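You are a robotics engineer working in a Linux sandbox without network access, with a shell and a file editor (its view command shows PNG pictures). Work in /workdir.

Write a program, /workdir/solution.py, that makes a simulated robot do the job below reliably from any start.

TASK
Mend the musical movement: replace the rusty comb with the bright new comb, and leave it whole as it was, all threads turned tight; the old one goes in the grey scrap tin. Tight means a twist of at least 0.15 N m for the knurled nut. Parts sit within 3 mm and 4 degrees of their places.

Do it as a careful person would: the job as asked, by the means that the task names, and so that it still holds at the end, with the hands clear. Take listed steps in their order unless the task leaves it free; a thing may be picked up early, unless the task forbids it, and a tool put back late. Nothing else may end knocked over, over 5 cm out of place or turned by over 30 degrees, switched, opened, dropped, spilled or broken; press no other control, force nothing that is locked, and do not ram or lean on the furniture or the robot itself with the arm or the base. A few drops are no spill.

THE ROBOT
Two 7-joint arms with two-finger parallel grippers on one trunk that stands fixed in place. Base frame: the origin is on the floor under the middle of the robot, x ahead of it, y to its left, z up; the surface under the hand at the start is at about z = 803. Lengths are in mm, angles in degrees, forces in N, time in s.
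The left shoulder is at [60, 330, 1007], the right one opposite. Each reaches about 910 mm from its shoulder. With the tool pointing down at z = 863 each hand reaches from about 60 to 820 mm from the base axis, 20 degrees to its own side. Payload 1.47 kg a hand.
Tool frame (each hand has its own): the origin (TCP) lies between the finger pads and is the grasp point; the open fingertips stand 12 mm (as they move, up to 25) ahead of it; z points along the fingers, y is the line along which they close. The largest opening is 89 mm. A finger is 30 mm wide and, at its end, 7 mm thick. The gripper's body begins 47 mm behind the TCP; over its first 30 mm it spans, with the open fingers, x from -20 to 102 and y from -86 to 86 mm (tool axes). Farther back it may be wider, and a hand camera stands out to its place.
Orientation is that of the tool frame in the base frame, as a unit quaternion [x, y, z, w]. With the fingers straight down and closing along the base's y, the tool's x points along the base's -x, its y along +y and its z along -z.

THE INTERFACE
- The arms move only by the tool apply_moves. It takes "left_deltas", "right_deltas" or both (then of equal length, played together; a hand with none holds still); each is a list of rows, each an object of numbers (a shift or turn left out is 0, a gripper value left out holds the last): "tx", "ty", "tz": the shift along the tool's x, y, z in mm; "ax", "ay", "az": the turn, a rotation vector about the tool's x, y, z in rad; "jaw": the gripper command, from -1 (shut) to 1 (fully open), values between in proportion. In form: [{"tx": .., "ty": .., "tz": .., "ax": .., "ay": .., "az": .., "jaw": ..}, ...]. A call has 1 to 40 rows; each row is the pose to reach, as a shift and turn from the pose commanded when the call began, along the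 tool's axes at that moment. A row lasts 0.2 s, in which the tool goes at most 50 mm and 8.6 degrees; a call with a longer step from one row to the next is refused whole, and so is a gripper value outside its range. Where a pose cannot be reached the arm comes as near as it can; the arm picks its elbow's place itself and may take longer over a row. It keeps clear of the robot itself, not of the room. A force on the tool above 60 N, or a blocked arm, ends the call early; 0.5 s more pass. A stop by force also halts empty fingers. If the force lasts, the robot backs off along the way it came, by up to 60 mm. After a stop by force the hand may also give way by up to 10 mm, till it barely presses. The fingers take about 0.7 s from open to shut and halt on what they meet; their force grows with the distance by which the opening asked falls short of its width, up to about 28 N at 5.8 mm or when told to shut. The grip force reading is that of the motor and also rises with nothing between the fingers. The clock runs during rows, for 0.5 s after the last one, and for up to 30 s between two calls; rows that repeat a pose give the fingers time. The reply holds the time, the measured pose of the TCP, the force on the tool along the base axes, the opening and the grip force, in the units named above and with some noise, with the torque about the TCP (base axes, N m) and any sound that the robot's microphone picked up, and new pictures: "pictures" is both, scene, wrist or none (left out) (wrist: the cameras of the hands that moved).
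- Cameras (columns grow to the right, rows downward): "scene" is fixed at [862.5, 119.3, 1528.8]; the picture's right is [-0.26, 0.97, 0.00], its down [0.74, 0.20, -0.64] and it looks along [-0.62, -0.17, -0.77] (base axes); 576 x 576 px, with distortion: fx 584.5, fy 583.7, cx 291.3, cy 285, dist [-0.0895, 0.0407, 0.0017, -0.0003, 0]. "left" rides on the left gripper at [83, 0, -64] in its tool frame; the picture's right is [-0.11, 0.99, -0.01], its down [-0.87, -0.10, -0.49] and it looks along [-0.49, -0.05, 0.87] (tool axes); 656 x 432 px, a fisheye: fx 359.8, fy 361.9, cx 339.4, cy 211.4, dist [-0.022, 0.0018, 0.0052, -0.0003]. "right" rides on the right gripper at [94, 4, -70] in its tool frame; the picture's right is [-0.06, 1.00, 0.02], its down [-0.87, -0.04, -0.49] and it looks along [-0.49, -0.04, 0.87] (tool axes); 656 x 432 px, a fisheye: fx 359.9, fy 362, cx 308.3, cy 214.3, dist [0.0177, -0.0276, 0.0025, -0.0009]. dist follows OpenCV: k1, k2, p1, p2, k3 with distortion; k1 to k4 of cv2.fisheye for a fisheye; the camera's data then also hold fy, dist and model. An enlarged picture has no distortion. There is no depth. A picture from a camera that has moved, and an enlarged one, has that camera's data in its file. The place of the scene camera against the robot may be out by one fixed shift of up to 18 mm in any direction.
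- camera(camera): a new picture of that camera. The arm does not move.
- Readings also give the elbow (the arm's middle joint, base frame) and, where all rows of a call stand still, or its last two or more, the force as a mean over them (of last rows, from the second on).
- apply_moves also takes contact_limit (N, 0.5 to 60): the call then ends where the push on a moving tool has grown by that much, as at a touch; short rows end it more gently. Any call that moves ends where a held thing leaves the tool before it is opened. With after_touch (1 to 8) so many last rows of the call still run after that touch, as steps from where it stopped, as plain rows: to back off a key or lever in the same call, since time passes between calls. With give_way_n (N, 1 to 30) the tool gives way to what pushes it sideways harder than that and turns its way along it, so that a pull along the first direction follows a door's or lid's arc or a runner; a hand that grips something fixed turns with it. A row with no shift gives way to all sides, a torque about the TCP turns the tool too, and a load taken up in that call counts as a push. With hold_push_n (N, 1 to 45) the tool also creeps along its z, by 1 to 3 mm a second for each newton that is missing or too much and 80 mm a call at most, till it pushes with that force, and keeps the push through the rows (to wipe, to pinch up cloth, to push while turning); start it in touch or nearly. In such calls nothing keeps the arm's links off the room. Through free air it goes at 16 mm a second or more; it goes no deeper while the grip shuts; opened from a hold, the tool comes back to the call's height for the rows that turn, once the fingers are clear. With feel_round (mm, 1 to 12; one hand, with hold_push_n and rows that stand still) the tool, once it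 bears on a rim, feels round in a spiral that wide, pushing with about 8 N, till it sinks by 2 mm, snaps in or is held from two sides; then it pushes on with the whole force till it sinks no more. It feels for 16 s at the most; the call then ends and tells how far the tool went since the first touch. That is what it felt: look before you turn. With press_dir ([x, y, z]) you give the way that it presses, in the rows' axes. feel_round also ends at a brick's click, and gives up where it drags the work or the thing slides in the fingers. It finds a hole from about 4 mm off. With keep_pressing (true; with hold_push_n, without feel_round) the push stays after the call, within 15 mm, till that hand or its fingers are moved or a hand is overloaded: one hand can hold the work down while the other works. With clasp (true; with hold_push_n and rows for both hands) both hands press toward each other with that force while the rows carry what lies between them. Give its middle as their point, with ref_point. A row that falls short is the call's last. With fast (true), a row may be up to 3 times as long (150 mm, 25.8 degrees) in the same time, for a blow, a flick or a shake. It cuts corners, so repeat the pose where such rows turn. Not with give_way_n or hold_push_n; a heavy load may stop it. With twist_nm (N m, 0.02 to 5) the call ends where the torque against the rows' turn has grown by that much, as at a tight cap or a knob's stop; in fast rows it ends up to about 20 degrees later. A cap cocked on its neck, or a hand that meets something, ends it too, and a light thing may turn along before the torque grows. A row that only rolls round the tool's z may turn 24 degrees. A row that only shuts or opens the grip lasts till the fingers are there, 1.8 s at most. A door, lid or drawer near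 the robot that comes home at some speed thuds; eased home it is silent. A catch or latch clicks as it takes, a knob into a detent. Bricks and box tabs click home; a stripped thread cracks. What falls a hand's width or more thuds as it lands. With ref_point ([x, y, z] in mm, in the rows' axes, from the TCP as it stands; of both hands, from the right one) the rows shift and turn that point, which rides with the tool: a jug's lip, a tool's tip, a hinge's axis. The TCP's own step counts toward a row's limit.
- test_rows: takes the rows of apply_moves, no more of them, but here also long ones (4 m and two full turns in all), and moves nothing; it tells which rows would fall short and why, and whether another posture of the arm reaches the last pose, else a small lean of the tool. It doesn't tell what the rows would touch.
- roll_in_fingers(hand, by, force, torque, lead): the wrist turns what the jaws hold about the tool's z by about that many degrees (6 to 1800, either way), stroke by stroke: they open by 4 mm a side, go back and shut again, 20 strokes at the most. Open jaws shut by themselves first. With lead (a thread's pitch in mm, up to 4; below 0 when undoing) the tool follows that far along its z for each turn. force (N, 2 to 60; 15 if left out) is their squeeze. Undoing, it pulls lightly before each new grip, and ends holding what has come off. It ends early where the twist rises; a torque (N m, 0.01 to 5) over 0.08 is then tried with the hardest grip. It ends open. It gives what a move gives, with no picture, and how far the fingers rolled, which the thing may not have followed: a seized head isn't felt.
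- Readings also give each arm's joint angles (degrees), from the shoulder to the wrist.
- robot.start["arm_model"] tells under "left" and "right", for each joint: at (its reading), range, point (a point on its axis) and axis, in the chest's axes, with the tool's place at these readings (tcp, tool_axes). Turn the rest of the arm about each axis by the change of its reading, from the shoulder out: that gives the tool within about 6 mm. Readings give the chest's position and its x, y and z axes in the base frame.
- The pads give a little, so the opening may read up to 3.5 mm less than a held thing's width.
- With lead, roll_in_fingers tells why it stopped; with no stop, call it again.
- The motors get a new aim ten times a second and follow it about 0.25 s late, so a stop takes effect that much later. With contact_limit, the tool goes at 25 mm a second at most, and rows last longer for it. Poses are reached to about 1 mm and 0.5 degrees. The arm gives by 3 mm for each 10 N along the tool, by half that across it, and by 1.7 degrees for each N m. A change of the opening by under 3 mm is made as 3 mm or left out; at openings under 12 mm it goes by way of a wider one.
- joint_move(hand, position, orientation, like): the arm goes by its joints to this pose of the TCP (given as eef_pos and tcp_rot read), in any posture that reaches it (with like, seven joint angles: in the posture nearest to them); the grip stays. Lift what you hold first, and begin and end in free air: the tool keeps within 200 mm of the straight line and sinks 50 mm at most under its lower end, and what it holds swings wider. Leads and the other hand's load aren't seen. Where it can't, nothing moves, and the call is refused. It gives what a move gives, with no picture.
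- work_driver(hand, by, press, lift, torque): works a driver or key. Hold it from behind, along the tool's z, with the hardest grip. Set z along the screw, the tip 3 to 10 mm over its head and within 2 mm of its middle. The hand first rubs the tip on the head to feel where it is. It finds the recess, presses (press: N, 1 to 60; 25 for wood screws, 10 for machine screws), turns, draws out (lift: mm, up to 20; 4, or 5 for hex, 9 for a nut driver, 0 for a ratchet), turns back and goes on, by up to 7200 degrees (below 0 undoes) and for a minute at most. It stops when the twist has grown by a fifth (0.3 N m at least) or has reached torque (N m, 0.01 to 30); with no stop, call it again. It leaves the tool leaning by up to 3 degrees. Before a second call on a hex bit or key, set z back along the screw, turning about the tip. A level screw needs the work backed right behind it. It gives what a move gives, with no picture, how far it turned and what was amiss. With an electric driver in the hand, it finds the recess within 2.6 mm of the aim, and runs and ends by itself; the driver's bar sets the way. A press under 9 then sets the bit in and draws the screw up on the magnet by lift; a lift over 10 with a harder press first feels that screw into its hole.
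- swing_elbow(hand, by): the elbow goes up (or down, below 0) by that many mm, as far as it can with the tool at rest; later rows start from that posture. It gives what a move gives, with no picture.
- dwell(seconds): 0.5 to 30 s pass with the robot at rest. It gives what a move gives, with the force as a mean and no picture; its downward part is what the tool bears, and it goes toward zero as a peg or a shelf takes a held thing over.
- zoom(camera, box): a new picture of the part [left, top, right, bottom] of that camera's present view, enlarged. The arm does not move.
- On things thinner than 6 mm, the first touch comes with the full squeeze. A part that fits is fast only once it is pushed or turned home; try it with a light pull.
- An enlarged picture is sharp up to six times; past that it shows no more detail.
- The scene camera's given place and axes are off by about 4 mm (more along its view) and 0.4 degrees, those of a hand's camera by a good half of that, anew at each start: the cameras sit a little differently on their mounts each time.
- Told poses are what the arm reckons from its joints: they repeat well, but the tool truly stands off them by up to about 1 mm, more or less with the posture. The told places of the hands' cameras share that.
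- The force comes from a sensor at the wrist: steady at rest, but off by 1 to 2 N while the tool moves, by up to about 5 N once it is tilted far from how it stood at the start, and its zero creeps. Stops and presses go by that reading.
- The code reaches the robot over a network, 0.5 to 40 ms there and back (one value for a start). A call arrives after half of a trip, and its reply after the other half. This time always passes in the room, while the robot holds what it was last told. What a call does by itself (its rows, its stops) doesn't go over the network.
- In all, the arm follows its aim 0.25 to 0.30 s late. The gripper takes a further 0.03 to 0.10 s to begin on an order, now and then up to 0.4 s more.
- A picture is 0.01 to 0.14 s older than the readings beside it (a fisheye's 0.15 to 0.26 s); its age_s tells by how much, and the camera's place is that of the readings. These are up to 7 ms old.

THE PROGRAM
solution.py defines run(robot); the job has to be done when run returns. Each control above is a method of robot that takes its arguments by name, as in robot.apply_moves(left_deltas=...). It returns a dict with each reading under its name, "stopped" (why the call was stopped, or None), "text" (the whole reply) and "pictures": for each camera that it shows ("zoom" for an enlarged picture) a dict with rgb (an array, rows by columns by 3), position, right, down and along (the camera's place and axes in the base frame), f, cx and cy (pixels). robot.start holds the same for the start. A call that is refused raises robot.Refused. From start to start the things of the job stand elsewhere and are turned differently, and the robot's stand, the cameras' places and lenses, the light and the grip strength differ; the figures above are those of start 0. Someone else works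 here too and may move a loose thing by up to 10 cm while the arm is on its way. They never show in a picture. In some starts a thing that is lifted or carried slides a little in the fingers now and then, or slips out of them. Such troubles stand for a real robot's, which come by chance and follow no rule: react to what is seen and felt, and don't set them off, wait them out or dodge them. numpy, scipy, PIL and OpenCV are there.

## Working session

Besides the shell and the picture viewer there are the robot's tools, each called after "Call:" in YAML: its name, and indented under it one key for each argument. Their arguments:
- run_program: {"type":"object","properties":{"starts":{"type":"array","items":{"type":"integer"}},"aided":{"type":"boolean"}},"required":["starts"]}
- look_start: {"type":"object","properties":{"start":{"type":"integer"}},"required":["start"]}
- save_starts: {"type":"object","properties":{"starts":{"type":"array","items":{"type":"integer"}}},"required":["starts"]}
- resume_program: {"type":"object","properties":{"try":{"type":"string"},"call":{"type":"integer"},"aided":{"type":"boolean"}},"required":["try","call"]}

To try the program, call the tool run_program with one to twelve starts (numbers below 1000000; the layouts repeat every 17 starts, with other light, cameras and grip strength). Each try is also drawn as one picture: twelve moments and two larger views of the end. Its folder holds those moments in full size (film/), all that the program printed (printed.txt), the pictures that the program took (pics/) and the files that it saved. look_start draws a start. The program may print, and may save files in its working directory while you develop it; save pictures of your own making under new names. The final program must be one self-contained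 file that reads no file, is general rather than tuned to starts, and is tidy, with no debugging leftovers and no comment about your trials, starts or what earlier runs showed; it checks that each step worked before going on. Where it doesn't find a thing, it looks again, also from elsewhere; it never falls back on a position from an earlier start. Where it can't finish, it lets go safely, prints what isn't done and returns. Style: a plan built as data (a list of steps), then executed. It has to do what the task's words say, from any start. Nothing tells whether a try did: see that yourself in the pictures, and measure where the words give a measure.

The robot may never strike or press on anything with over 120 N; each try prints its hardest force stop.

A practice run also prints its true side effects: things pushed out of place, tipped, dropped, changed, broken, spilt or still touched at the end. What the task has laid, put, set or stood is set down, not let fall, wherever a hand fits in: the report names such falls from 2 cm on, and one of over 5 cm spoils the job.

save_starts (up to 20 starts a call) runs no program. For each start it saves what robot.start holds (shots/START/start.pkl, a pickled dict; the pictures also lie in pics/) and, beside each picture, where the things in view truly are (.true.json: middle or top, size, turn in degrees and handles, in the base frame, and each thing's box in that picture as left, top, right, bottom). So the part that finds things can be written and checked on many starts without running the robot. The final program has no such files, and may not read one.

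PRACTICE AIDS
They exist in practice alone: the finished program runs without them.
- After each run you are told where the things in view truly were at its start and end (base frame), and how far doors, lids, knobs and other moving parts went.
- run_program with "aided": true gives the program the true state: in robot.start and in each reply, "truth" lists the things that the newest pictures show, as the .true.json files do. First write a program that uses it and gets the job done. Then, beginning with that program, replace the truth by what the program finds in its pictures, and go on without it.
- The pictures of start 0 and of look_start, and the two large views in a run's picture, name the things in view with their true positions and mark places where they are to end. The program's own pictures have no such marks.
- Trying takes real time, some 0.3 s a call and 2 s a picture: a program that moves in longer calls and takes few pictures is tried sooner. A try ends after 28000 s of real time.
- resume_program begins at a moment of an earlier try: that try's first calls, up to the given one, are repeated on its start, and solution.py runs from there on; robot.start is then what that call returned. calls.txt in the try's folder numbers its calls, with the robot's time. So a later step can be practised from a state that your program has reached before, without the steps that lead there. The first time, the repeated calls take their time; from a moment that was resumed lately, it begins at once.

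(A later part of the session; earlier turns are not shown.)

```bash
cd /workdir; python3 - <<'E'
import pickle,json,re,glob,numpy as np
from scipy.spatial.transform import Rotation as Rot
np.set_printoptions(precision=2,suppress=True)
s=pickle.load(open('shots/0/start.pkl','rb')); m=s['arm_model']['left']
def fk(J):
    R=np.eye(3);t=np.zeros(3)
    for a,a0,p,ax in zip(J,m['at'],m['point'],m['axis']):
        Q=Rot.from_rotvec(np.radians(a-a0)*np.array(ax)/np.linalg.norm(ax)).as_matrix()
        t=t+R@(p-Q@p);R=R@Q
    return R@m['tcp']+t+s['chest position'],R@np.array(m['tool_axes']).T
D=[]
for f in ['runs/004_start0','runs/008_start0','runs/009_start0']:
  for l in open(f+'/printed.txt'):
    g=re.search(r' p (\[.*?\]) q (\[.*?\]).* J (\[.*?\])',l)
    if not g or 'park' in l: continue
    p,q,J=map(eval,g.groups()); pf,Rf=fk(J);Rq=Rot.from_quat(q).as_matrix()
    D.append(np.r_[pf-p,np.degrees(Rot.from_matrix(Rf@Rq.T).as_rotvec())])
    if '009' not in f: print(l[:10],D[-1],'tilt fk',np.degrees(Rf[:2,2]),'tilt q',np.degrees(Rq[:2,2]))
print(np.mean(D,0),np.std(D,0))
E
```

```text
 t 3.0 p [ [-0.32 -0.63  0.09  0.02  0.15 -0.09] tilt fk [-0.25 -0.02] tilt q [-0.11 -0.04]
touch 89 t [ 0.27  0.26  0.2  -0.01  0.02  0.03] tilt fk [ 0.28 -0.13] tilt q [ 0.3  -0.13]
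touch 50 t [-0.3  -1.1   0.37 -0.11 -0.   -0.11] tilt fk [ 0.11 -0.07] tilt q [0.11 0.04]
touch 32 t [-0.3  -0.24 -0.1   0.04 -0.   -0.08] tilt fk [ 0.04 -0.06] tilt q [ 0.04 -0.11]
touch 22 t [-0.13 -0.46 -0.11 -0.05  0.05  0.06] tilt fk [0.02 0.1 ] tilt q [0.06 0.15]
touch 15 t [ 0.2   0.97 -0.02  0.01  0.03  0.06] tilt fk [0.04 0.16] tilt q [0.06 0.15]
touch 0 t  [-0.12 -0.59 -0.26  0.07 -0.04 -0.03] tilt fk [-0.43  0.  ] tilt q [-0.47 -0.07]
 t 35.3 p  [-0.17 -0.22  0.05 -0.04  0.01 -0.04] tilt fk [0.22 0.3 ] tilt q [0.23 0.34]
 t 37.7 p  [-0.36  0.25 -0.53  0.09  0.12  0.08] tilt fk [ 0.11 -0.18] tilt q [ 0.23 -0.28]
grip t 38. [ 0.07  0.76 -0.35  0.11  0.09  0.06] tilt fk [ 0.15 -0.16] tilt q [ 0.23 -0.28]
lift t 41. [ 0.29 -0.2  -0.17 -0.   -0.12  0.02] tilt fk [-0.28  0.08] tilt q [-0.4   0.08]
 t 44.1 p  [-0.01 -0.37  0.7  -0.07 -0.08  0.08] tilt fk [-0.01  0.14] tilt q [-0.09  0.21]
set t 48.9 [ 0.2  -0.18 -0.13  0.    0.04  0.  ] tilt fk [ 0.05 -0.21] tilt q [ 0.09 -0.21]
 t 53.0 p  [0.35 0.13 0.18 0.   0.02 0.04] tilt fk [ 0.02 -0.1 ] tilt q [ 0.04 -0.11]
 t 55.8 p  [-0.24 -0.39  0.02  0.06 -0.04 -0.04] tilt fk [-0.17 -0.02] tilt q [-0.21 -0.09]
comb back  [ 0.41  0.41 -0.07 -0.01 -0.04  0.  ] tilt fk [-0.13  0.42] tilt q [-0.17  0.43]
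bar t 329. [ 0.44 -0.08  0.57 -0.03 -0.18 -0.08] tilt fk [ 0.07 -0.07] tilt q [-0.11 -0.04]
(3, 0) t 3 [-0.14 -0.12 -0.37  0.   -0.03 -0.05] tilt fk [-0.08 -0.04] tilt q [-0.11 -0.04]
(-3, 0) t  [-0.07  0.13 -0.31  0.01 -0.02  0.07] tilt fk [-0.09 -0.03] tilt q [-0.11 -0.04]
(0, 2.2) t [ 0.56  0.32  0.52 -0.02 -0.09  0.12] tilt fk [-0.01 -0.06] tilt q [-0.11 -0.04]
(0, -2.2)  [ 0.   -0.45 -0.26 -0.04 -0.06 -0.08] tilt fk [-0.05 -0.08] tilt q [-0.11 -0.04]
(2, 0) t 3 [ 0.25  0.19 -0.07  0.   -0.06 -0.01] tilt fk [-0.05 -0.04] tilt q [-0.11 -0.04]
(-2, 0) t  [-0.01 -0.15  0.19 -0.07 -0.01  0.01] tilt fk [-0.14 -0.01] tilt q [-0.15  0.06]
(0, 1.3) t [ 0.3  -0.56  0.27  0.01 -0.06 -0.02] tilt fk [-0.05 -0.03] tilt q [-0.11 -0.04]
(0, 0) t 3 [-0.48  0.21 -0.35 -0.02  0.04  0.  ] tilt fk [-0.19  0.04] tilt q [-0.15  0.06]
nut t 396. [-0.39  0.45 -0.21  0.06  0.13  0.08] tilt fk [-0.04 -0.16] tilt q [ 0.09 -0.21]
(3, 0) t 4 [-0.07 -0.67  0.13 -0.07 -0.04 -0.05] tilt fk [0.06 0.18] tilt q [0.02 0.26]
(0, 2.2) t [ 0.25  0.04  0.58  0.02 -0.09  0.02] tilt fk [ 0.14 -0.08] tilt q [ 0.04 -0.11]
(0, -2.2)  [ 0.03  0.09  0.64  0.06 -0.04  0.  ] tilt fk [ 0.08 -0.05] tilt q [ 0.04 -0.11]
(2, 0) t 4 [ 0.19  0.27 -0.    0.12 -0.04  0.05] tilt fk [0.09 0.02] tilt q [ 0.04 -0.11]
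(-2, 0) t  [0.44 0.87 0.15 0.07 0.07 0.08] tilt fk [-0.05  0.33] tilt q [0.02 0.26]
(0, 1.3) t [ 0.16 -0.38  0.35 -0.11 -0.03 -0.03] tilt fk [ 0.07 -0.21] tilt q [ 0.04 -0.11]
(0, 0) t 4 [ 0.31  0.3   0.26  0.04 -0.09  0.03] tilt fk [ 0.02 -0.11] tilt q [-0.06 -0.15]
[ 0.04 -0.07  0.06  0.01 -0.02 -0.  ] [0.27 0.41 0.34 0.06 0.07 0.06]
```

```bash
cd /workdir; mkdir -p dev/parts; cat > dev/parts/10_geometry.py <<'E'

# ---------------------------------------------------------------- geometry

UP = np.array([0.0, 0.0, 1.0])


class Trouble(Exception):
    """A step did not work out."""


def wrap(angle):
    return (angle + 180.0) % 360.0 - 180.0


def heading(v):
    return np.degrees(np.arctan2(v[1], v[0]))


def unit(v):
    return v / np.maximum(np.linalg.norm(v, axis=-1, keepdims=True), 1e-9)


def turn(axis, degrees):
    return Rotation.from_euler(axis, degrees, degrees=True).as_matrix()


def grid(*axes):
    """All combinations of the given values, one to a row."""
    return np.stack(np.meshgrid(*axes, indexing="ij"), -1).reshape(-1, len(axes)).astype(float)


class Pose:
    """A frame given by its origin p and its axes R."""

    def __init__(self, p=(0, 0, 0), R=None):
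        self.p = np.array(p, float)
        self.R = np.eye(3) if R is None else np.array(R, float)

    def __matmul__(self, other):
        return Pose(self.p + self.R @ other.p, self.R @ other.R)

    def __call__(self, points):
        return np.asarray(points, float) @ self.R.T + self.p

    def inverse(self):
        return Pose(-self.R.T @ self.p, self.R.T)

    def shifted(self, by):
        return Pose(self.p + by, self.R)

    def at_height(self, z):
        return Pose([self.p[0], self.p[1], z], self.R)

    def angle_to(self, other):
        return np.degrees(Rotation.from_matrix(self.R.T @ other.R).magnitude())

    def distance_to(self, other):
        return np.linalg.norm(self.p - other.p)

    @property
    def yaw(self):
        return heading(self.R[:, 0])

    @property
    def tilt(self):
        """The angle between the z axis and the vertical, whichever way up."""
        return np.degrees(np.arccos(min(1.0, abs(self.R[2, 2]))))


def level(p, yaw):
    return Pose(p, turn("z", yaw))


def downward(p, yaw, lean=0.0):
    """A tool pose with the camera toward yaw and the fingers leaning that way."""
    return Pose(p, turn("z", yaw) @ turn("x", 180) @ turn("y", lean))
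E
cat > dev/parts/20_arm.py <<'E'


# -------------------------------------------------------------------- arms

FULL_OPENING = 89.0
WRIST_BEHIND, WRIST_ASIDE = 247.0, 76.0     # from the TCP to the middle of the wrist
EASY_STRETCH, FULL_STRETCH = 634.0, 643.0   # from the shoulder to the middle of the wrist
ROW_KEYS = ("tx", "ty", "tz", "ax", "ay", "az")


def tips_ahead(opening):
    """How far the fingertips stand ahead of the TCP."""
    return np.interp(opening, [0, 15, 22, 32, 50, 70, 89], [23.1, 23.6, 23.6, 23.2, 21.4, 18.2, 13.5])


def jaw_value(opening):
    return float(np.clip(2 * opening / FULL_OPENING - 1, -1, 1))


class Arm:
    """One arm, moved by poses in the base frame."""

    def __init__(self, robot, side):
        self.robot, self.side = robot, side
        model = robot.start["arm_model"][side]
        self.shoulder = np.add(robot.start["chest position"], model["point"][0])
        self.note(robot.start)
        self.aim = self.pose

    def note(self, reply):
        self.reply = reply
        self.pose = Pose(self.reading("eef_pos"), Rotation.from_quat(self.reading("tcp_rot")).as_matrix())
        self.opening = self.reading("opening")

    def reading(self, name):
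        return self.reply[f"{self.side}_{name}"]

    def bearing(self, p):
        return heading(np.subtract(p[:2], self.shoulder[:2]))

    def stretch(self, pose):
        """The least distance from shoulder to wrist that this tool pose needs."""
        axis = pose.R[:, 2]
        to_wrist = pose.p - WRIST_BEHIND * axis - self.shoulder
        along = to_wrist @ axis
        return np.hypot(along, np.linalg.norm(to_wrist - along * axis) - WRIST_ASIDE)

    def drawn_in(self, pose, limit=EASY_STRETCH):
        """The pose, shifted level toward the shoulder until it is within reach."""
        inward = unit((self.shoulder - pose.p) * [1, 1, 0])
        for _ in range(8):
            pose = pose.shifted(inward * max(0.0, self.stretch(pose) - limit))
        return pose

    def coordinates(self, pose):
        """Position, roll of the wrist from the middle of its range, and tilt of a tool pose."""
        axis = np.cross(-UP, pose.R[:, 2])
        tilt = unit(axis) * np.arcsin(min(1.0, np.linalg.norm(axis)))
        yaw = heading(Rotation.from_rotvec(-tilt).apply(pose.R[:, 0]))
        return np.r_[pose.p, wrap(yaw - self.bearing(pose.p)), np.degrees(tilt[:2])]

    def pose_at(self, c):
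        tilt = Rotation.from_rotvec([c[4], c[5], 0], degrees=True).as_matrix()
        return Pose(c[:3], tilt @ downward(c[:3], c[3] + self.bearing(c)).R)

    def roll(self, pose):
        return self.coordinates(pose)[3]

    def line(self, start, goal, step):
        """Poses, one to a row, on a way that keeps the wrist within its range."""
        a, b = self.coordinates(start), self.coordinates(goal)
        poses = [self.pose_at(a + (b - a) * t) for t in np.linspace(0, 1, 9)]
        fastest = 8 * max(u.angle_to(v) for u, v in zip(poses, poses[1:]))
        count = int(np.ceil(max(start.distance_to(goal) / step, fastest / 7.5, 1)))
        return [self.pose_at(a + (b - a) * k / count) for k in range(1, count + 1)]

    def play(self, poses, opening=None, **options):
        """Runs through the poses; tells why the move was stopped, or None."""
        for first in range(0, len(poses), 40):
            chunk, rows = poses[first:first + 40], []
            for pose in chunk:
                step = self.aim.inverse() @ pose
                values = np.r_[step.p, Rotation.from_matrix(step.R).as_rotvec()]
                rows.append(dict(zip(ROW_KEYS, np.round(values, 5).tolist())))
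            if opening is not None:
                rows[0]["jaw"] = jaw_value(opening)
            self.note(self.robot.apply_moves(**{f"{self.side}_deltas": rows}, **options))
            stopped, goal = self.reply["stopped"], chunk[-1]
            if not stopped and self.pose.distance_to(goal) < 4 and self.pose.angle_to(goal) < 2:
                self.aim = goal
                continue
            unturned = self.aim.angle_to(goal) < 0.05 and self.pose.angle_to(goal) < 0.8
            self.aim = Pose(self.pose.p, goal.R if unturned else self.pose.R)
            if stopped or self.pose.distance_to(goal) > 15 or self.pose.angle_to(goal) > 6:
                return stopped or "the arm fell short"
            return self.play(self.line(self.aim, goal, 20) + poses[first + 40:], **options) if poses[first + 40:] else None
        return None

    def move(self, goal, step=35.0, rest=0, **options):
        return self.play(self.line(self.aim, goal, step) + [goal] * rest, **options)

    def set_jaws(self, opening):
        return self.play([self.aim], opening)

    def settle(self, goal, point=(0, 0, 20), within=0.3):
        """Trims the pose until a point that rides with the tool stands where it should."""
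        for _ in range(4):
            error = goal(point) - self.pose(point)
            if np.linalg.norm(error * [1, 1, 0.5]) < within:
                break
            self.play([self.aim.shifted(error)] * 2)
        self.aim = Pose(goal.p, self.aim.R)
E
cat > dev/head.py <<'E'
import cv2
import numpy as np
from scipy import ndimage
from scipy.spatial.transform import Rotation
E
cat > dev/guard.py <<'E'


import time as _time, pickle as _pickle, os as _os
class Guard:
    """development watchdog and recorder"""
    def __init__(s, robot, calls=250, secs=900):
        s._r = robot; s._n = 0; s._calls = calls; s._t0 = _time.time(); s._secs = secs
        s.start = robot.start; s.Refused = robot.Refused; s.tag = ''; s._last = robot.start
        _os.makedirs('rec', exist_ok=True); s._log = open('moves.txt', 'w'); s._save(robot.start)
    def _save(s, rep):
        if rep.get('pictures'):
            pics = {c: dict(p, rgb=cv2.imencode('.png', p['rgb'])[1]) for c, p in rep['pictures'].items()}
            _pickle.dump(dict(pictures=pics, truth=rep.get('truth'), tag=s.tag, last={k: v for k, v in s._last.items() if k not in ('pictures', 'truth', 'text')}), open(f'rec/{s._n:03d}.pkl', 'wb'))
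    def __getattr__(s, name):
        f = getattr(s._r, name)
        def call(**kw):
            s._n += 1
            if s._n > s._calls or _time.time() - s._t0 > s._secs: raise SystemError('watchdog')
            rep = f(**kw)
            if 'left_eef_pos' in rep: s._last = rep
            for h in ('left', 'right'):
                if h + '_deltas' in kw:
                    print(s._n, h, 't', rep['time'], 'real', round(_time.time() - s._t0), 'rows', len(kw[h + '_deltas']), {k: v for k, v in kw.items() if 'deltas' not in k}, 'p', rep[h+'_eef_pos'], 'F', rep[h+'_contact_force'], 'M', rep[h+'_moment'], 'open', rep[h+'_opening'], 'J', rep[h+'_joint angles'], rep['stopped'] or '', file=s._log, flush=True)
            s._save(rep)
            return rep
        return call
E
cat dev/head.py dev/parts/10* dev/parts/20* dev/guard.py - > solution.py <<'E'

def run(robot):
    robot = Guard(robot, 80, 400)
    T = {t['name']: t for t in robot.start['truth']}
    arms = [Arm(robot, s) for s in ('left', 'right')]
    mv = level(T['musical movement']['centre'], T['musical movement']['yaw']); z0 = T['musical movement']['foot_top_z'][0]
    bar = np.array(T['brass clamp bar']['centre'])
    arms.sort(key=lambda a: np.linalg.norm(a.shoulder - bar))
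    A, B = arms
    def mount(a):
        p = robot.start['pictures'][a.side]
        return Pose(robot.start[a.side + '_eef_pos'], Rotation.from_quat(robot.start[a.side + '_tcp_rot']).as_matrix()).inverse() @ Pose(p['position'], np.array([p['right'], p['down'], p['along']]).T)
    M = mount(A)
    sg = np.sign(B.shoulder[1]); park = np.array([330, sg * 380, 1150.])
    print('park', B.move(B.pose_at(np.r_[park, -sg * 120, 0, 0])))
    def camera_at(c, roll=0, lean=30):
        t = downward([0, 0, 0], A.bearing(c) + roll, lean)
        return A.drawn_in(t.shifted(np.array(c) - t(M.p)))
    out = unit((mv.p - A.shoulder) * [1, 1, 0]); side = np.cross(UP, out)
    mid = np.r_[mv.p[:2], z0 + 420] - out * 40
    for a, b in ((-100, 130 * -sg), (-100, 130 * sg), (100, 130 * sg), (100, 130 * -sg)):
        robot.tag = 'survey'
        print('survey', A.move(camera_at(mid + out * a + side * b), rest=2, pictures='wrist'))
    def zoom(points, margin=10):
        p = robot.start['pictures'][A.side]; d = (A.pose @ M).inverse()(points)
        t = np.arctan2(np.hypot(d[:, 0], d[:, 1]), d[:, 2]); k = p['dist']; t = t * (1 + k[0]*t**2 + k[1]*t**4 + k[2]*t**6 + k[3]*t**8)
        uv = unit(d[:, :2]) * t[:, None] * p['f'] + [p['cx'], p['cy']]
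        box = np.r_[np.maximum(uv.min(0) - margin, 0), np.minimum(uv.max(0) + margin, [656, 432])].round().astype(int).tolist()
        z = robot.zoom(camera=A.side, box=box)['pictures']['zoom']; print(robot.tag, box, z['rgb'].shape, z['f'], z['cx'], z['cy'], np.round(A.pose.R.T @ z['along'], 3))
    yaw = min((mv.yaw, mv.yaw + 180), key=lambda y: abs(wrap(y - A.bearing(mv.p))))
    box = mv(grid([-100, 100], [-65, 65], [-20, 60]))
    robot.tag = 'movement'
    print(A.move(camera_at(np.r_[mv.p[:2], z0 + 290], wrap(yaw - A.bearing(mv.p))), rest=2)); zoom(box)
    t = downward(np.r_[mv.p[:2], z0 + 160], yaw, 15)
    print(A.move(A.drawn_in(t), rest=2)); zoom(box)
    if 'bright new comb' in T:
        nc = level(T['bright new comb']['centre'], T['bright new comb']['yaw']); c = nc([0, -10, 0])
        robot.tag = 'comb'
        for roll in (0, 110, -110):
            t = downward(np.r_[c[:2], z0 + 140], A.bearing(c) + roll)
            print(A.move(A.drawn_in(t.shifted(-15 * t.R[:, 0])), rest=2, opening=60)); zoom(nc(grid([-50, 50], [-30, 30], [0])))
    robot.tag = 'fingers'
    spot = mv([-210, 40, 0]); spot[2] = z0 + 170
    t = downward(spot, A.bearing(spot), 35)
    print(A.move(A.drawn_in(t), rest=2))
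    for o in (22, 50):
        A.set_jaws(o); A.play([A.aim] * 2); zoom(A.pose(grid([-15, 15], [-o / 2 - 8, o / 2 + 8], [0, 24])))
E
```

```text
(no output)
```

Call:
run_program:
  starts: [0,1,2,3]
  aided: true

```text
start 0: the program ran to its end; ended at 45 s after 22 calls; force stops 0; side effects: none; picture: runs/010_start0/film.png
truly, at the start (base frame, mm): bright new comb middle [331.0, -24.0, 808.0], turned -134.0 degrees; brass clamp bar middle [527.0, 48.0, 857.0], turned -136.0 degrees; clear dust cover middle [543.0, 31.0, 865.0], turned -136.0 degrees; knurled nut middle [546.0, 66.0, 867.0], turned -136.0 degrees; knurled nut middle [508.0, 29.0, 867.0], turned -136.0 degrees; rusty comb middle [534.0, 41.0, 847.0], turned -136.0 degrees; scrap tin top [407.0, -115.0, 807.0], turned -156.0 degrees; lighter trigger middle [528.0, -201.0, 833.0], slid to -0.0 (shut 0.0, open 3.0); grey scrap tin middle [407.0, -115.0, 814.0], turned -156.0 degrees; long gas lighter middle [507.0, -224.0, 815.0], turned -132.0 degrees; candle snuffer middle [593.0, -287.0, 821.0], turned -123.0 degrees; pillar candle middle [617.0, -389.0, 840.0], turned -149.0 degrees; musical movement middle [543.0, 31.0, 837.0], turned -136.0 degrees; plant jug middle [719.0, -94.0, 863.0], turned -83.0 degrees; pillar candle middle [763.0, -328.0, 850.0], turned -136.0 degrees
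truly, at the end (base frame, mm): bright new comb middle [331.0, -24.0, 808.0], turned -134.0 degrees; brass clamp bar middle [527.0, 48.0, 857.0], turned -136.0 degrees; clear dust cover middle [543.0, 31.0, 865.0], turned -136.0 degrees; knurled nut middle [546.0, 66.0, 867.0], turned -136.0 degrees; knurled nut middle [508.0, 29.0, 867.0], turned -136.0 degrees; rusty comb middle [534.0, 41.0, 847.0], turned -136.0 degrees; scrap tin top [407.0, -115.0, 807.0], turned -156.0 degrees; music box crank middle [783.0, -21.0, 827.0], turned to -0.0 degrees (shut 0.0, open 360.0); plant jug middle [719.0, -94.0, 863.0], turned -83.0 degrees; musical movement middle [543.0, 31.0, 837.0], turned -136.0 degrees; music box lid middle [900.0, -49.0, 881.0], turned to -0.0 degrees (shut 0.0, open 100.0); walnut music box middle [899.0, -52.0, 839.0], turned 165.0 degrees; typewriter stop key middle [1074.0, 143.0, 853.0], slid to -0.0 (shut 0.0, open 12.0); typewriter P key middle [1078.0, 89.0, 877.0], slid to -0.0 (shut 0.0, open 12.0); typewriter L key middle [1090.0, 120.0, 865.0], slid to -0.0 (shut 0.0, open 12.0); typewriter 0 key middle [1094.0, 65.0, 890.0], slid to -0.0 (shut 0.0, open 12.0)
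truly, parts that move: lighter trigger slides from 0 (shut) to 3 (open) mm: -0 at the start, -0 to -0 on the way, -0 at the end; music box crank turns from 0 (shut) to 360 (open) degrees: -0 at the start, -0 to -0 on the way, -0 at the end; music box lid turns from 0 (shut) to 100 (open) degrees: -0 at the start, -0 to -0 on the way, -0 at the end; typewriter stop key slides from 0 (shut) to 12 (open) mm: -0 at the start, -0 to -0 on the way, -0 at the end; typewriter P key slides from 0 (shut) to 12 (open) mm: -0 at the start, -0 to -0 on the way, -0 at the end; typewriter L key slides from 0 (shut) to 12 (open) mm: -0 at the start, -0 to -0 on the way, -0 at the end; typewriter 0 key slides from 0 (shut) to 12 (open) mm: -0 at the start, -0 to -0 on the way, -0 at the end
park None
survey None
survey None
survey None
survey None
None
movement [222, 31, 486, 398] (656, 656, 3) 546.5 298.7 321.1 [-0.484 -0.046  0.874]
None
movement [177, 21, 493, 432] (656, 656, 3) 463.9 336.3 296.4 [-0.484 -0.046  0.874]
None
comb [235, 50, 447, 206] (656, 656, 3) 997.5 322.5 583.6 [-0.485 -0.045  0.873]
None
comb [299, 48, 437, 234] (656, 656, 3) 1158.0 223.8 581.4 [-0.484 -0.046  0.874]
None
comb [231, 46, 430, 248] (656, 656, 3) 1061.7 359.1 544.4 [-0.484 -0.045  0.874]
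None
fingers [281, 249, 448, 399] (656, 656, 3) 1239.1 225.1 -106.7 [-0.486 -0.046  0.873]
fingers [231, 243, 498, 400] (656, 656, 3) 746.1 258.8 60.5 [-0.486 -0.046  0.873]

start 1: the program ran to its end; ended at 43 s after 22 calls; force stops 0; side effects: none; picture: runs/010_start1/film.png
truly, at the start (base frame, mm): bright new comb middle [590.0, -138.0, 806.0], turned 130.0 degrees; brass clamp bar middle [597.0, 102.0, 856.0], turned -78.0 degrees; clear dust cover middle [621.0, 107.0, 865.0], turned -78.0 degrees; knurled nut middle [591.0, 129.0, 867.0], turned -78.0 degrees; knurled nut middle [603.0, 75.0, 868.0], turned -1.0 degrees; rusty comb middle [607.0, 104.0, 846.0], turned -78.0 degrees; scrap tin top [683.0, -64.0, 804.0], turned -80.0 degrees; musical movement middle [621.0, 107.0, 836.0], turned -78.0 degrees; grey scrap tin middle [683.0, -64.0, 811.0], turned -80.0 degrees
truly, at the end (base frame, mm): bright new comb middle [590.0, -138.0, 806.0], turned 130.0 degrees; brass clamp bar middle [597.0, 102.0, 856.0], turned -78.0 degrees; clear dust cover middle [621.0, 107.0, 865.0], turned -78.0 degrees; knurled nut middle [591.0, 129.0, 867.0], turned -78.0 degrees; knurled nut middle [603.0, 75.0, 868.0], turned -1.0 degrees; rusty comb middle [607.0, 104.0, 846.0], turned -78.0 degrees; scrap tin top [683.0, -64.0, 804.0], turned -80.0 degrees; music box lid middle [791.0, 276.0, 877.0], turned to -0.0 degrees (shut 0.0, open 100.0); walnut music box middle [793.0, 279.0, 836.0], turned -25.0 degrees; musical movement middle [621.0, 107.0, 836.0], turned -78.0 degrees; plant jug middle [783.0, 133.0, 861.0], turned 54.0 degrees; music box crank middle [898.0, 229.0, 824.0], turned to -0.0 degrees (shut 0.0, open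 360.0); typewriter P key middle [792.0, 665.0, 869.0], slid to -0.0 (shut 0.0, open 11.0); typewriter stop key middle [745.0, 682.0, 846.0], slid to -0.0 (shut 0.0, open 11.0); typewriter L key middle [771.0, 686.0, 857.0], slid to -0.0 (shut 0.0, open 11.0); typewriter 0 key middle [818.0, 669.0, 880.0], slid to -0.0 (shut 0.0, open 11.0)
truly, parts that move: music box lid turns from 0 (shut) to 100 (open) degrees: -0 at the start, -0 to -0 on the way, -0 at the end; lighter trigger slides from 0 (shut) to 3 (open) mm: -0 at the start, -0 to -0 on the way, -0 at the end; music box crank turns from 0 (shut) to 360 (open) degrees: -0 at the start, -0 to -0 on the way, -0 at the end; typewriter P key slides from 0 (shut) to 11 (open) mm: -0 at the start, -0 to -0 on the way, -0 at the end; typewriter stop key slides from 0 (shut) to 11 (open) mm: -0 at the start, -0 to -0 on the way, -0 at the end; typewriter L key slides from 0 (shut) to 11 (open) mm: -0 at the start, -0 to -0 on the way, -0 at the end; typewriter 0 key slides from 0 (shut) to 11 (open) mm: -0 at the start, -0 to -0 on the way, -0 at the end
park None
survey None
survey None
survey None
survey None
None
movement [197, 51, 455, 409] (656, 656, 3) 542.0 347.9 296.3 [-0.466  0.037  0.884]
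None
movement [151, 49, 459, 432] (656, 656, 3) 465.2 390.9 273.4 [-0.466  0.036  0.884]
None
comb [266, 57, 398, 239] (656, 656, 3) 1165.4 341.4 578.8 [-0.467  0.036  0.883]
None
comb [250, 110, 451, 266] (656, 656, 3) 1067.8 276.0 422.1 [-0.467  0.034  0.883]
None
comb [165, 95, 366, 247] (656, 656, 3) 1002.9 564.4 478.7 [-0.467  0.035  0.884]
None
fingers [245, 272, 405, 415] (656, 656, 3) 1232.9 373.3 -178.9 [-0.469  0.035  0.882]
fingers [198, 266, 454, 415] (656, 656, 3) 741.6 355.7 19.4 [-0.469  0.035  0.882]

start 2: the program ran to its end; ended at 40 s after 22 calls; force stops 0; side effects: none; picture: runs/010_start2/film.png
truly, at the start (base frame, mm): bright new comb middle [497.0, 59.0, 811.0], turned -177.0 degrees; brass clamp bar middle [539.0, -28.0, 859.0], turned -179.0 degrees; clear dust cover middle [539.0, -52.0, 867.0], turned -179.0 degrees; knurled nut middle [564.0, -28.0, 871.0], turned -59.0 degrees; knurled nut middle [513.0, -29.0, 869.0], turned -179.0 degrees; rusty comb middle [539.0, -38.0, 849.0], turned -179.0 degrees; scrap tin top [345.0, -69.0, 810.0], turned -172.0 degrees; lighter trigger middle [384.0, -237.0, 836.0], slid to -0.0 (shut 0.0, open 3.0); long gas lighter middle [352.0, -237.0, 818.0], turned -180.0 degrees; grey scrap tin middle [345.0, -69.0, 816.0], turned -172.0 degrees; candle snuffer middle [404.0, -325.0, 825.0], turned -173.0 degrees; plant jug middle [603.0, -230.0, 866.0], turned -77.0 degrees; musical movement middle [539.0, -52.0, 839.0], turned -179.0 degrees; pillar candle middle [522.0, -407.0, 855.0], turned 180.0 degrees; music box crank middle [615.0, -291.0, 830.0], turned to -0.0 degrees (shut 0.0, open 360.0); pillar candle middle [334.0, -512.0, 842.0], turned -119.0 degrees
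truly, at the end (base frame, mm): bright new comb middle [497.0, 59.0, 811.0], turned -177.0 degrees; brass clamp bar middle [539.0, -28.0, 859.0], turned -179.0 degrees; clear dust cover middle [539.0, -52.0, 867.0], turned -179.0 degrees; knurled nut middle [564.0, -28.0, 871.0], turned -59.0 degrees; knurled nut middle [513.0, -29.0, 869.0], turned -179.0 degrees; rusty comb middle [539.0, -38.0, 849.0], turned -179.0 degrees; scrap tin top [345.0, -69.0, 810.0], turned -172.0 degrees; plant jug middle [603.0, -230.0, 866.0], turned -77.0 degrees; music box lid middle [730.0, -324.0, 884.0], turned to -0.0 degrees (shut 0.0, open 100.0); musical movement middle [539.0, -52.0, 839.0], turned -179.0 degrees; walnut music box middle [729.0, -327.0, 842.0], turned 162.0 degrees; music box crank middle [615.0, -291.0, 830.0], turned to -0.0 degrees (shut 0.0, open 360.0); typewriter stop key middle [1001.0, -202.0, 852.0], slid to -0.0 (shut 0.0, open 11.0); typewriter L key middle [1015.0, -224.0, 863.0], slid to -0.0 (shut 0.0, open 11.0); typewriter P key middle [1004.0, -252.0, 874.0], slid to -0.0 (shut 0.0, open 11.0); typewriter comma key middle [1026.0, -196.0, 852.0], slid to -0.0 (shut 0.0, open 11.0)
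truly, parts that move: lighter trigger slides from 0 (shut) to 3 (open) mm: -0 at the start, -0 to -0 on the way, -0 at the end; music box crank turns from 0 (shut) to 360 (open) degrees: -0 at the start, -0 to -0 on the way, -0 at the end; music box lid turns from 0 (shut) to 100 (open) degrees: -0 at the start, -0 to -0 on the way, -0 at the end; typewriter stop key slides from 0 (shut) to 11 (open) mm: -0 at the start, -0 to -0 on the way, -0 at the end; typewriter L key slides from 0 (shut) to 11 (open) mm: -0 at the start, -0 to -0 on the way, -0 at the end; typewriter P key slides from 0 (shut) to 11 (open) mm: -0 at the start, -0 to -0 on the way, -0 at the end; typewriter comma key slides from 0 (shut) to 11 (open) mm: -0 at the start, -0 to -0 on the way, -0 at the end
park None
survey None
survey None
survey None
survey None
None
movement [212, 45, 469, 405] (656, 656, 3) 550.2 298.9 302.4 [-0.479 -0.047  0.876]
None
movement [212, 41, 511, 431] (656, 656, 3) 468.5 258.5 278.8 [-0.479 -0.049  0.877]
None
comb [265, 68, 463, 257] (656, 656, 3) 1057.1 196.3 503.3 [-0.479 -0.05   0.877]
None
comb [244, 59, 421, 253] (656, 656, 3) 1109.0 305.8 530.0 [-0.477 -0.048  0.878]
None
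comb [256, 57, 464, 226] (656, 656, 3) 994.8 215.0 559.4 [-0.478 -0.047  0.877]
None
fingers [263, 254, 417, 395] (656, 656, 3) 1342.1 267.8 -134.5 [-0.479 -0.048  0.877]
fingers [216, 250, 463, 396] (656, 656, 3) 809.0 289.4 43.6 [-0.479 -0.048  0.877]

start 3: the program ran to its end; ended at 41 s after 22 calls; force stops 0; side effects: none; picture: runs/010_start3/film.png
truly, at the start (base frame, mm): bright new comb middle [357.0, -69.0, 805.0], turned 51.0 degrees; brass clamp bar middle [554.0, -139.0, 854.0], turned -173.0 degrees; clear dust cover middle [557.0, -163.0, 862.0], turned -173.0 degrees; knurled nut middle [581.0, -136.0, 865.0], turned 121.0 degrees; knurled nut middle [528.0, -142.0, 864.0], turned -173.0 degrees; rusty comb middle [555.0, -149.0, 844.0], turned -173.0 degrees; scrap tin top [351.0, -179.0, 803.0], turned 173.0 degrees; lighter trigger middle [381.0, -290.0, 829.0], slid to -0.0 (shut 0.0, open 3.0); long gas lighter middle [351.0, -282.0, 811.0], turned 166.0 degrees; grey scrap tin middle [351.0, -179.0, 810.0], turned 173.0 degrees; plant jug middle [553.0, -383.0, 859.0], turned -75.0 degrees; candle snuffer middle [361.0, -436.0, 818.0], turned 147.0 degrees; musical movement middle [557.0, -163.0, 834.0], turned -173.0 degrees; pillar candle middle [360.0, -555.0, 847.0], turned -162.0 degrees; pillar candle middle [277.0, -550.0, 837.0], turned -152.0 degrees; music box crank middle [641.0, -418.0, 823.0], turned to -0.0 degrees (shut 0.0, open 360.0)
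truly, at the end (base frame, mm): bright new comb middle [357.0, -69.0, 805.0], turned 51.0 degrees; brass clamp bar middle [554.0, -139.0, 854.0], turned -173.0 degrees; clear dust cover middle [557.0, -163.0, 862.0], turned -173.0 degrees; knurled nut middle [581.0, -136.0, 865.0], turned 121.0 degrees; knurled nut middle [528.0, -142.0, 864.0], turned -173.0 degrees; rusty comb middle [555.0, -149.0, 844.0], turned -173.0 degrees; scrap tin top [351.0, -179.0, 803.0], turned 173.0 degrees; musical movement middle [557.0, -163.0, 834.0], turned -173.0 degrees; music box lid middle [746.0, -468.0, 875.0], turned to -0.0 degrees (shut 0.0, open 100.0); music box crank middle [641.0, -418.0, 823.0], turned to -0.0 degrees (shut 0.0, open 360.0); plant jug middle [553.0, -383.0, 859.0], turned -75.0 degrees; walnut music box middle [745.0, -470.0, 834.0], turned 153.0 degrees; long gas lighter middle [351.0, -282.0, 811.0], turned 166.0 degrees; lighter trigger middle [381.0, -290.0, 829.0], slid to -0.0 (shut 0.0, open 3.0)
truly, parts that move: lighter trigger slides from 0 (shut) to 3 (open) mm: -0 at the start, -0 to -0 on the way, -0 at the end; music box crank turns from 0 (shut) to 360 (open) degrees: -0 at the start, -0 to -0 on the way, -0 at the end; music box lid turns from 0 (shut) to 100 (open) degrees: -0 at the start, -0 to -0 on the way, -0 at the end
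park None
survey None
survey None
survey None
survey None
None
movement [190, 65, 413, 397] (656, 656, 3) 577.4 371.6 293.1 [-0.458  0.056  0.887]
None
movement [157, 79, 444, 429] (656, 656, 3) 514.1 375.1 241.7 [-0.455  0.057  0.889]
None
comb [210, 87, 349, 261] (656, 656, 3) 1178.4 491.6 493.1 [-0.455  0.06   0.889]
None
comb [211, 97, 397, 226] (656, 656, 3) 1101.5 393.5 522.2 [-0.456  0.063  0.888]
None
comb [210, 105, 402, 266] (656, 656, 3) 1072.6 384.6 435.9 [-0.458  0.057  0.887]
None
fingers [224, 278, 367, 400] (656, 656, 3) 1355.8 451.7 -220.1 [-0.456  0.057  0.888]
fingers [182, 277, 411, 397] (656, 656, 3) 825.8 406.4 -8.6 [-0.456  0.057  0.888]
```

```bash
cd /workdir; ls runs; d=$(ls -d runs/* | tail -1); cat $d/printed.txt; cat $d/moves.txt
```

```text
002_start0
004_start0
005_start0
006_start0
007_start0
008_start0
009_start0
010_start0
010_start1
010_start2
010_start3
park None
survey None
survey None
survey None
survey None
None
movement [190, 65, 413, 397] (656, 656, 3) 577.4 371.6 293.1 [-0.458  0.056  0.887]
None
movement [157, 79, 444, 429] (656, 656, 3) 514.1 375.1 241.7 [-0.455  0.057  0.889]
None
comb [210, 87, 349, 261] (656, 656, 3) 1178.4 491.6 493.1 [-0.455  0.06   0.889]
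None
comb [211, 97, 397, 226] (656, 656, 3) 1101.5 393.5 522.2 [-0.456  0.063  0.888]
None
comb [210, 105, 402, 266] (656, 656, 3) 1072.6 384.6 435.9 [-0.458  0.057  0.887]
None
fingers [224, 278, 367, 400] (656, 656, 3) 1355.8 451.7 -220.1 [-0.456  0.057  0.888]
fingers [182, 277, 411, 397] (656, 656, 3) 825.8 406.4 -8.6 [-0.456  0.057  0.888]
1 left t 3.0 real 2 rows 12 {} p [329.7, 380.5, 1150.3] F [0.3, 0.1, -0.2] M [-0.01, 0.05, 0.0] open 88.7 J [12.8, -37.9, -13.8, 118.3, -8.4, 98.6, -108.8] 
2 right t 9.0 real 7 rows 27 {'pictures': 'wrist'} p [419.7, -329.2, 1111.9] F [1.0, 0.7, 1.5] M [-0.1, 0.25, -0.08] open 88.7 J [6.9, -47.1, -4.6, 142.7, -6.1, 54.4, 5.2] 
3 right t 11.3 real 9 rows 9 {'pictures': 'wrist'} p [345.5, -110.6, 1111.5] F [1.3, 0.5, 1.0] M [-0.11, 0.21, 0.01] open 88.7 J [30.9, -46.9, 4.6, 142.6, 5.7, 54.5, -4.4] 
4 right t 13.5 real 13 rows 8 {'pictures': 'wrist'} p [533.0, -43.3, 1111.4] F [1.6, 0.5, 0.7] M [-0.09, 0.25, 0.01] open 88.7 J [25.1, -7.6, 5.7, 112.9, 1.2, 44.8, -0.6] 
5 right t 15.9 real 16 rows 9 {'pictures': 'wrist'} p [610.2, -270.8, 1111.5] F [1.3, 0.6, 1.3] M [-0.1, 0.26, -0.06] open 88.7 J [12.3, -7.4, -5.9, 112.8, -0.9, 44.9, 0.6] 
6 right t 18.1 real 17 rows 8 {} p [511.4, -166.8, 981.1] F [1.4, 0.7, 1.5] M [-0.11, 0.29, -0.07] open 88.7 J [13.7, -15.3, 7.4, 141.9, -12.3, 24.7, 24.4] 
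8 right t 19.7 real 20 rows 5 {} p [556.9, -162.1, 958.6] F [0.8, 0.4, 0.5] M [-0.06, 0.13, -0.02] open 88.7 J [14.6, 1.2, 5.1, 121.6, -5.1, 42.6, 16.2] 
10 right t 22.1 real 22 rows 9 {} p [353.3, -85.4, 939.0] F [0.1, 0.0, 0.0] M [0.0, 0.02, 0.0] open 59.8 J [26.3, -15.3, 12.9, 137.2, 4.0, 57.9, -3.3] 
12 right t 26.2 real 26 rows 17 {} p [377.8, -82.5, 939.3] F [0.5, 0.3, 0.0] M [-0.05, 0.07, 0.01] open 59.8 J [36.2, -10.9, 1.7, 133.4, 0.2, 57.4, -111.9] 
14 right t 33.2 real 30 rows 32 {} p [360.0, -61.0, 939.3] F [0.3, 0.1, -0.2] M [-0.01, 0.04, 0.0] open 59.8 J [20.5, -11.6, 20.5, 133.2, 4.7, 57.8, 108.1] 
16 right t 37.0 real 34 rows 16 {} p [770.6, -177.1, 968.7] F [1.2, 0.9, 1.4] M [-0.13, 0.25, -0.07] open 59.8 J [1.2, 30.0, 12.9, 91.2, -12.8, 24.9, 8.4] 
17 right t 38.2 real 35 rows 1 {} p [770.5, -177.0, 968.6] F [1.2, 0.8, 1.4] M [-0.12, 0.26, -0.07] open 22.1 J [1.2, 30.0, 12.9, 91.2, -12.8, 24.9, 8.5] 
18 right t 39.1 real 35 rows 2 {} p [770.5, -177.1, 968.7] F [1.3, 0.7, 1.3] M [-0.11, 0.27, -0.06] open 22.1 J [1.2, 30.0, 12.9, 91.2, -12.8, 24.9, 8.5] 
20 right t 40.4 real 37 rows 1 {} p [770.5, -177.1, 968.7] F [1.3, 0.8, 1.4] M [-0.12, 0.28, -0.06] open 50.0 J [1.2, 30.0, 12.9, 91.2, -12.8, 24.9, 8.5] 
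21 right t 41.3 real 38 rows 2 {} p [770.5, -177.1, 968.7] F [1.3, 0.8, 1.4] M [-0.13, 0.27, -0.07] open 50.0 J [1.2, 30.0, 12.9, 91.2, -12.8, 24.9, 8.5] 
```

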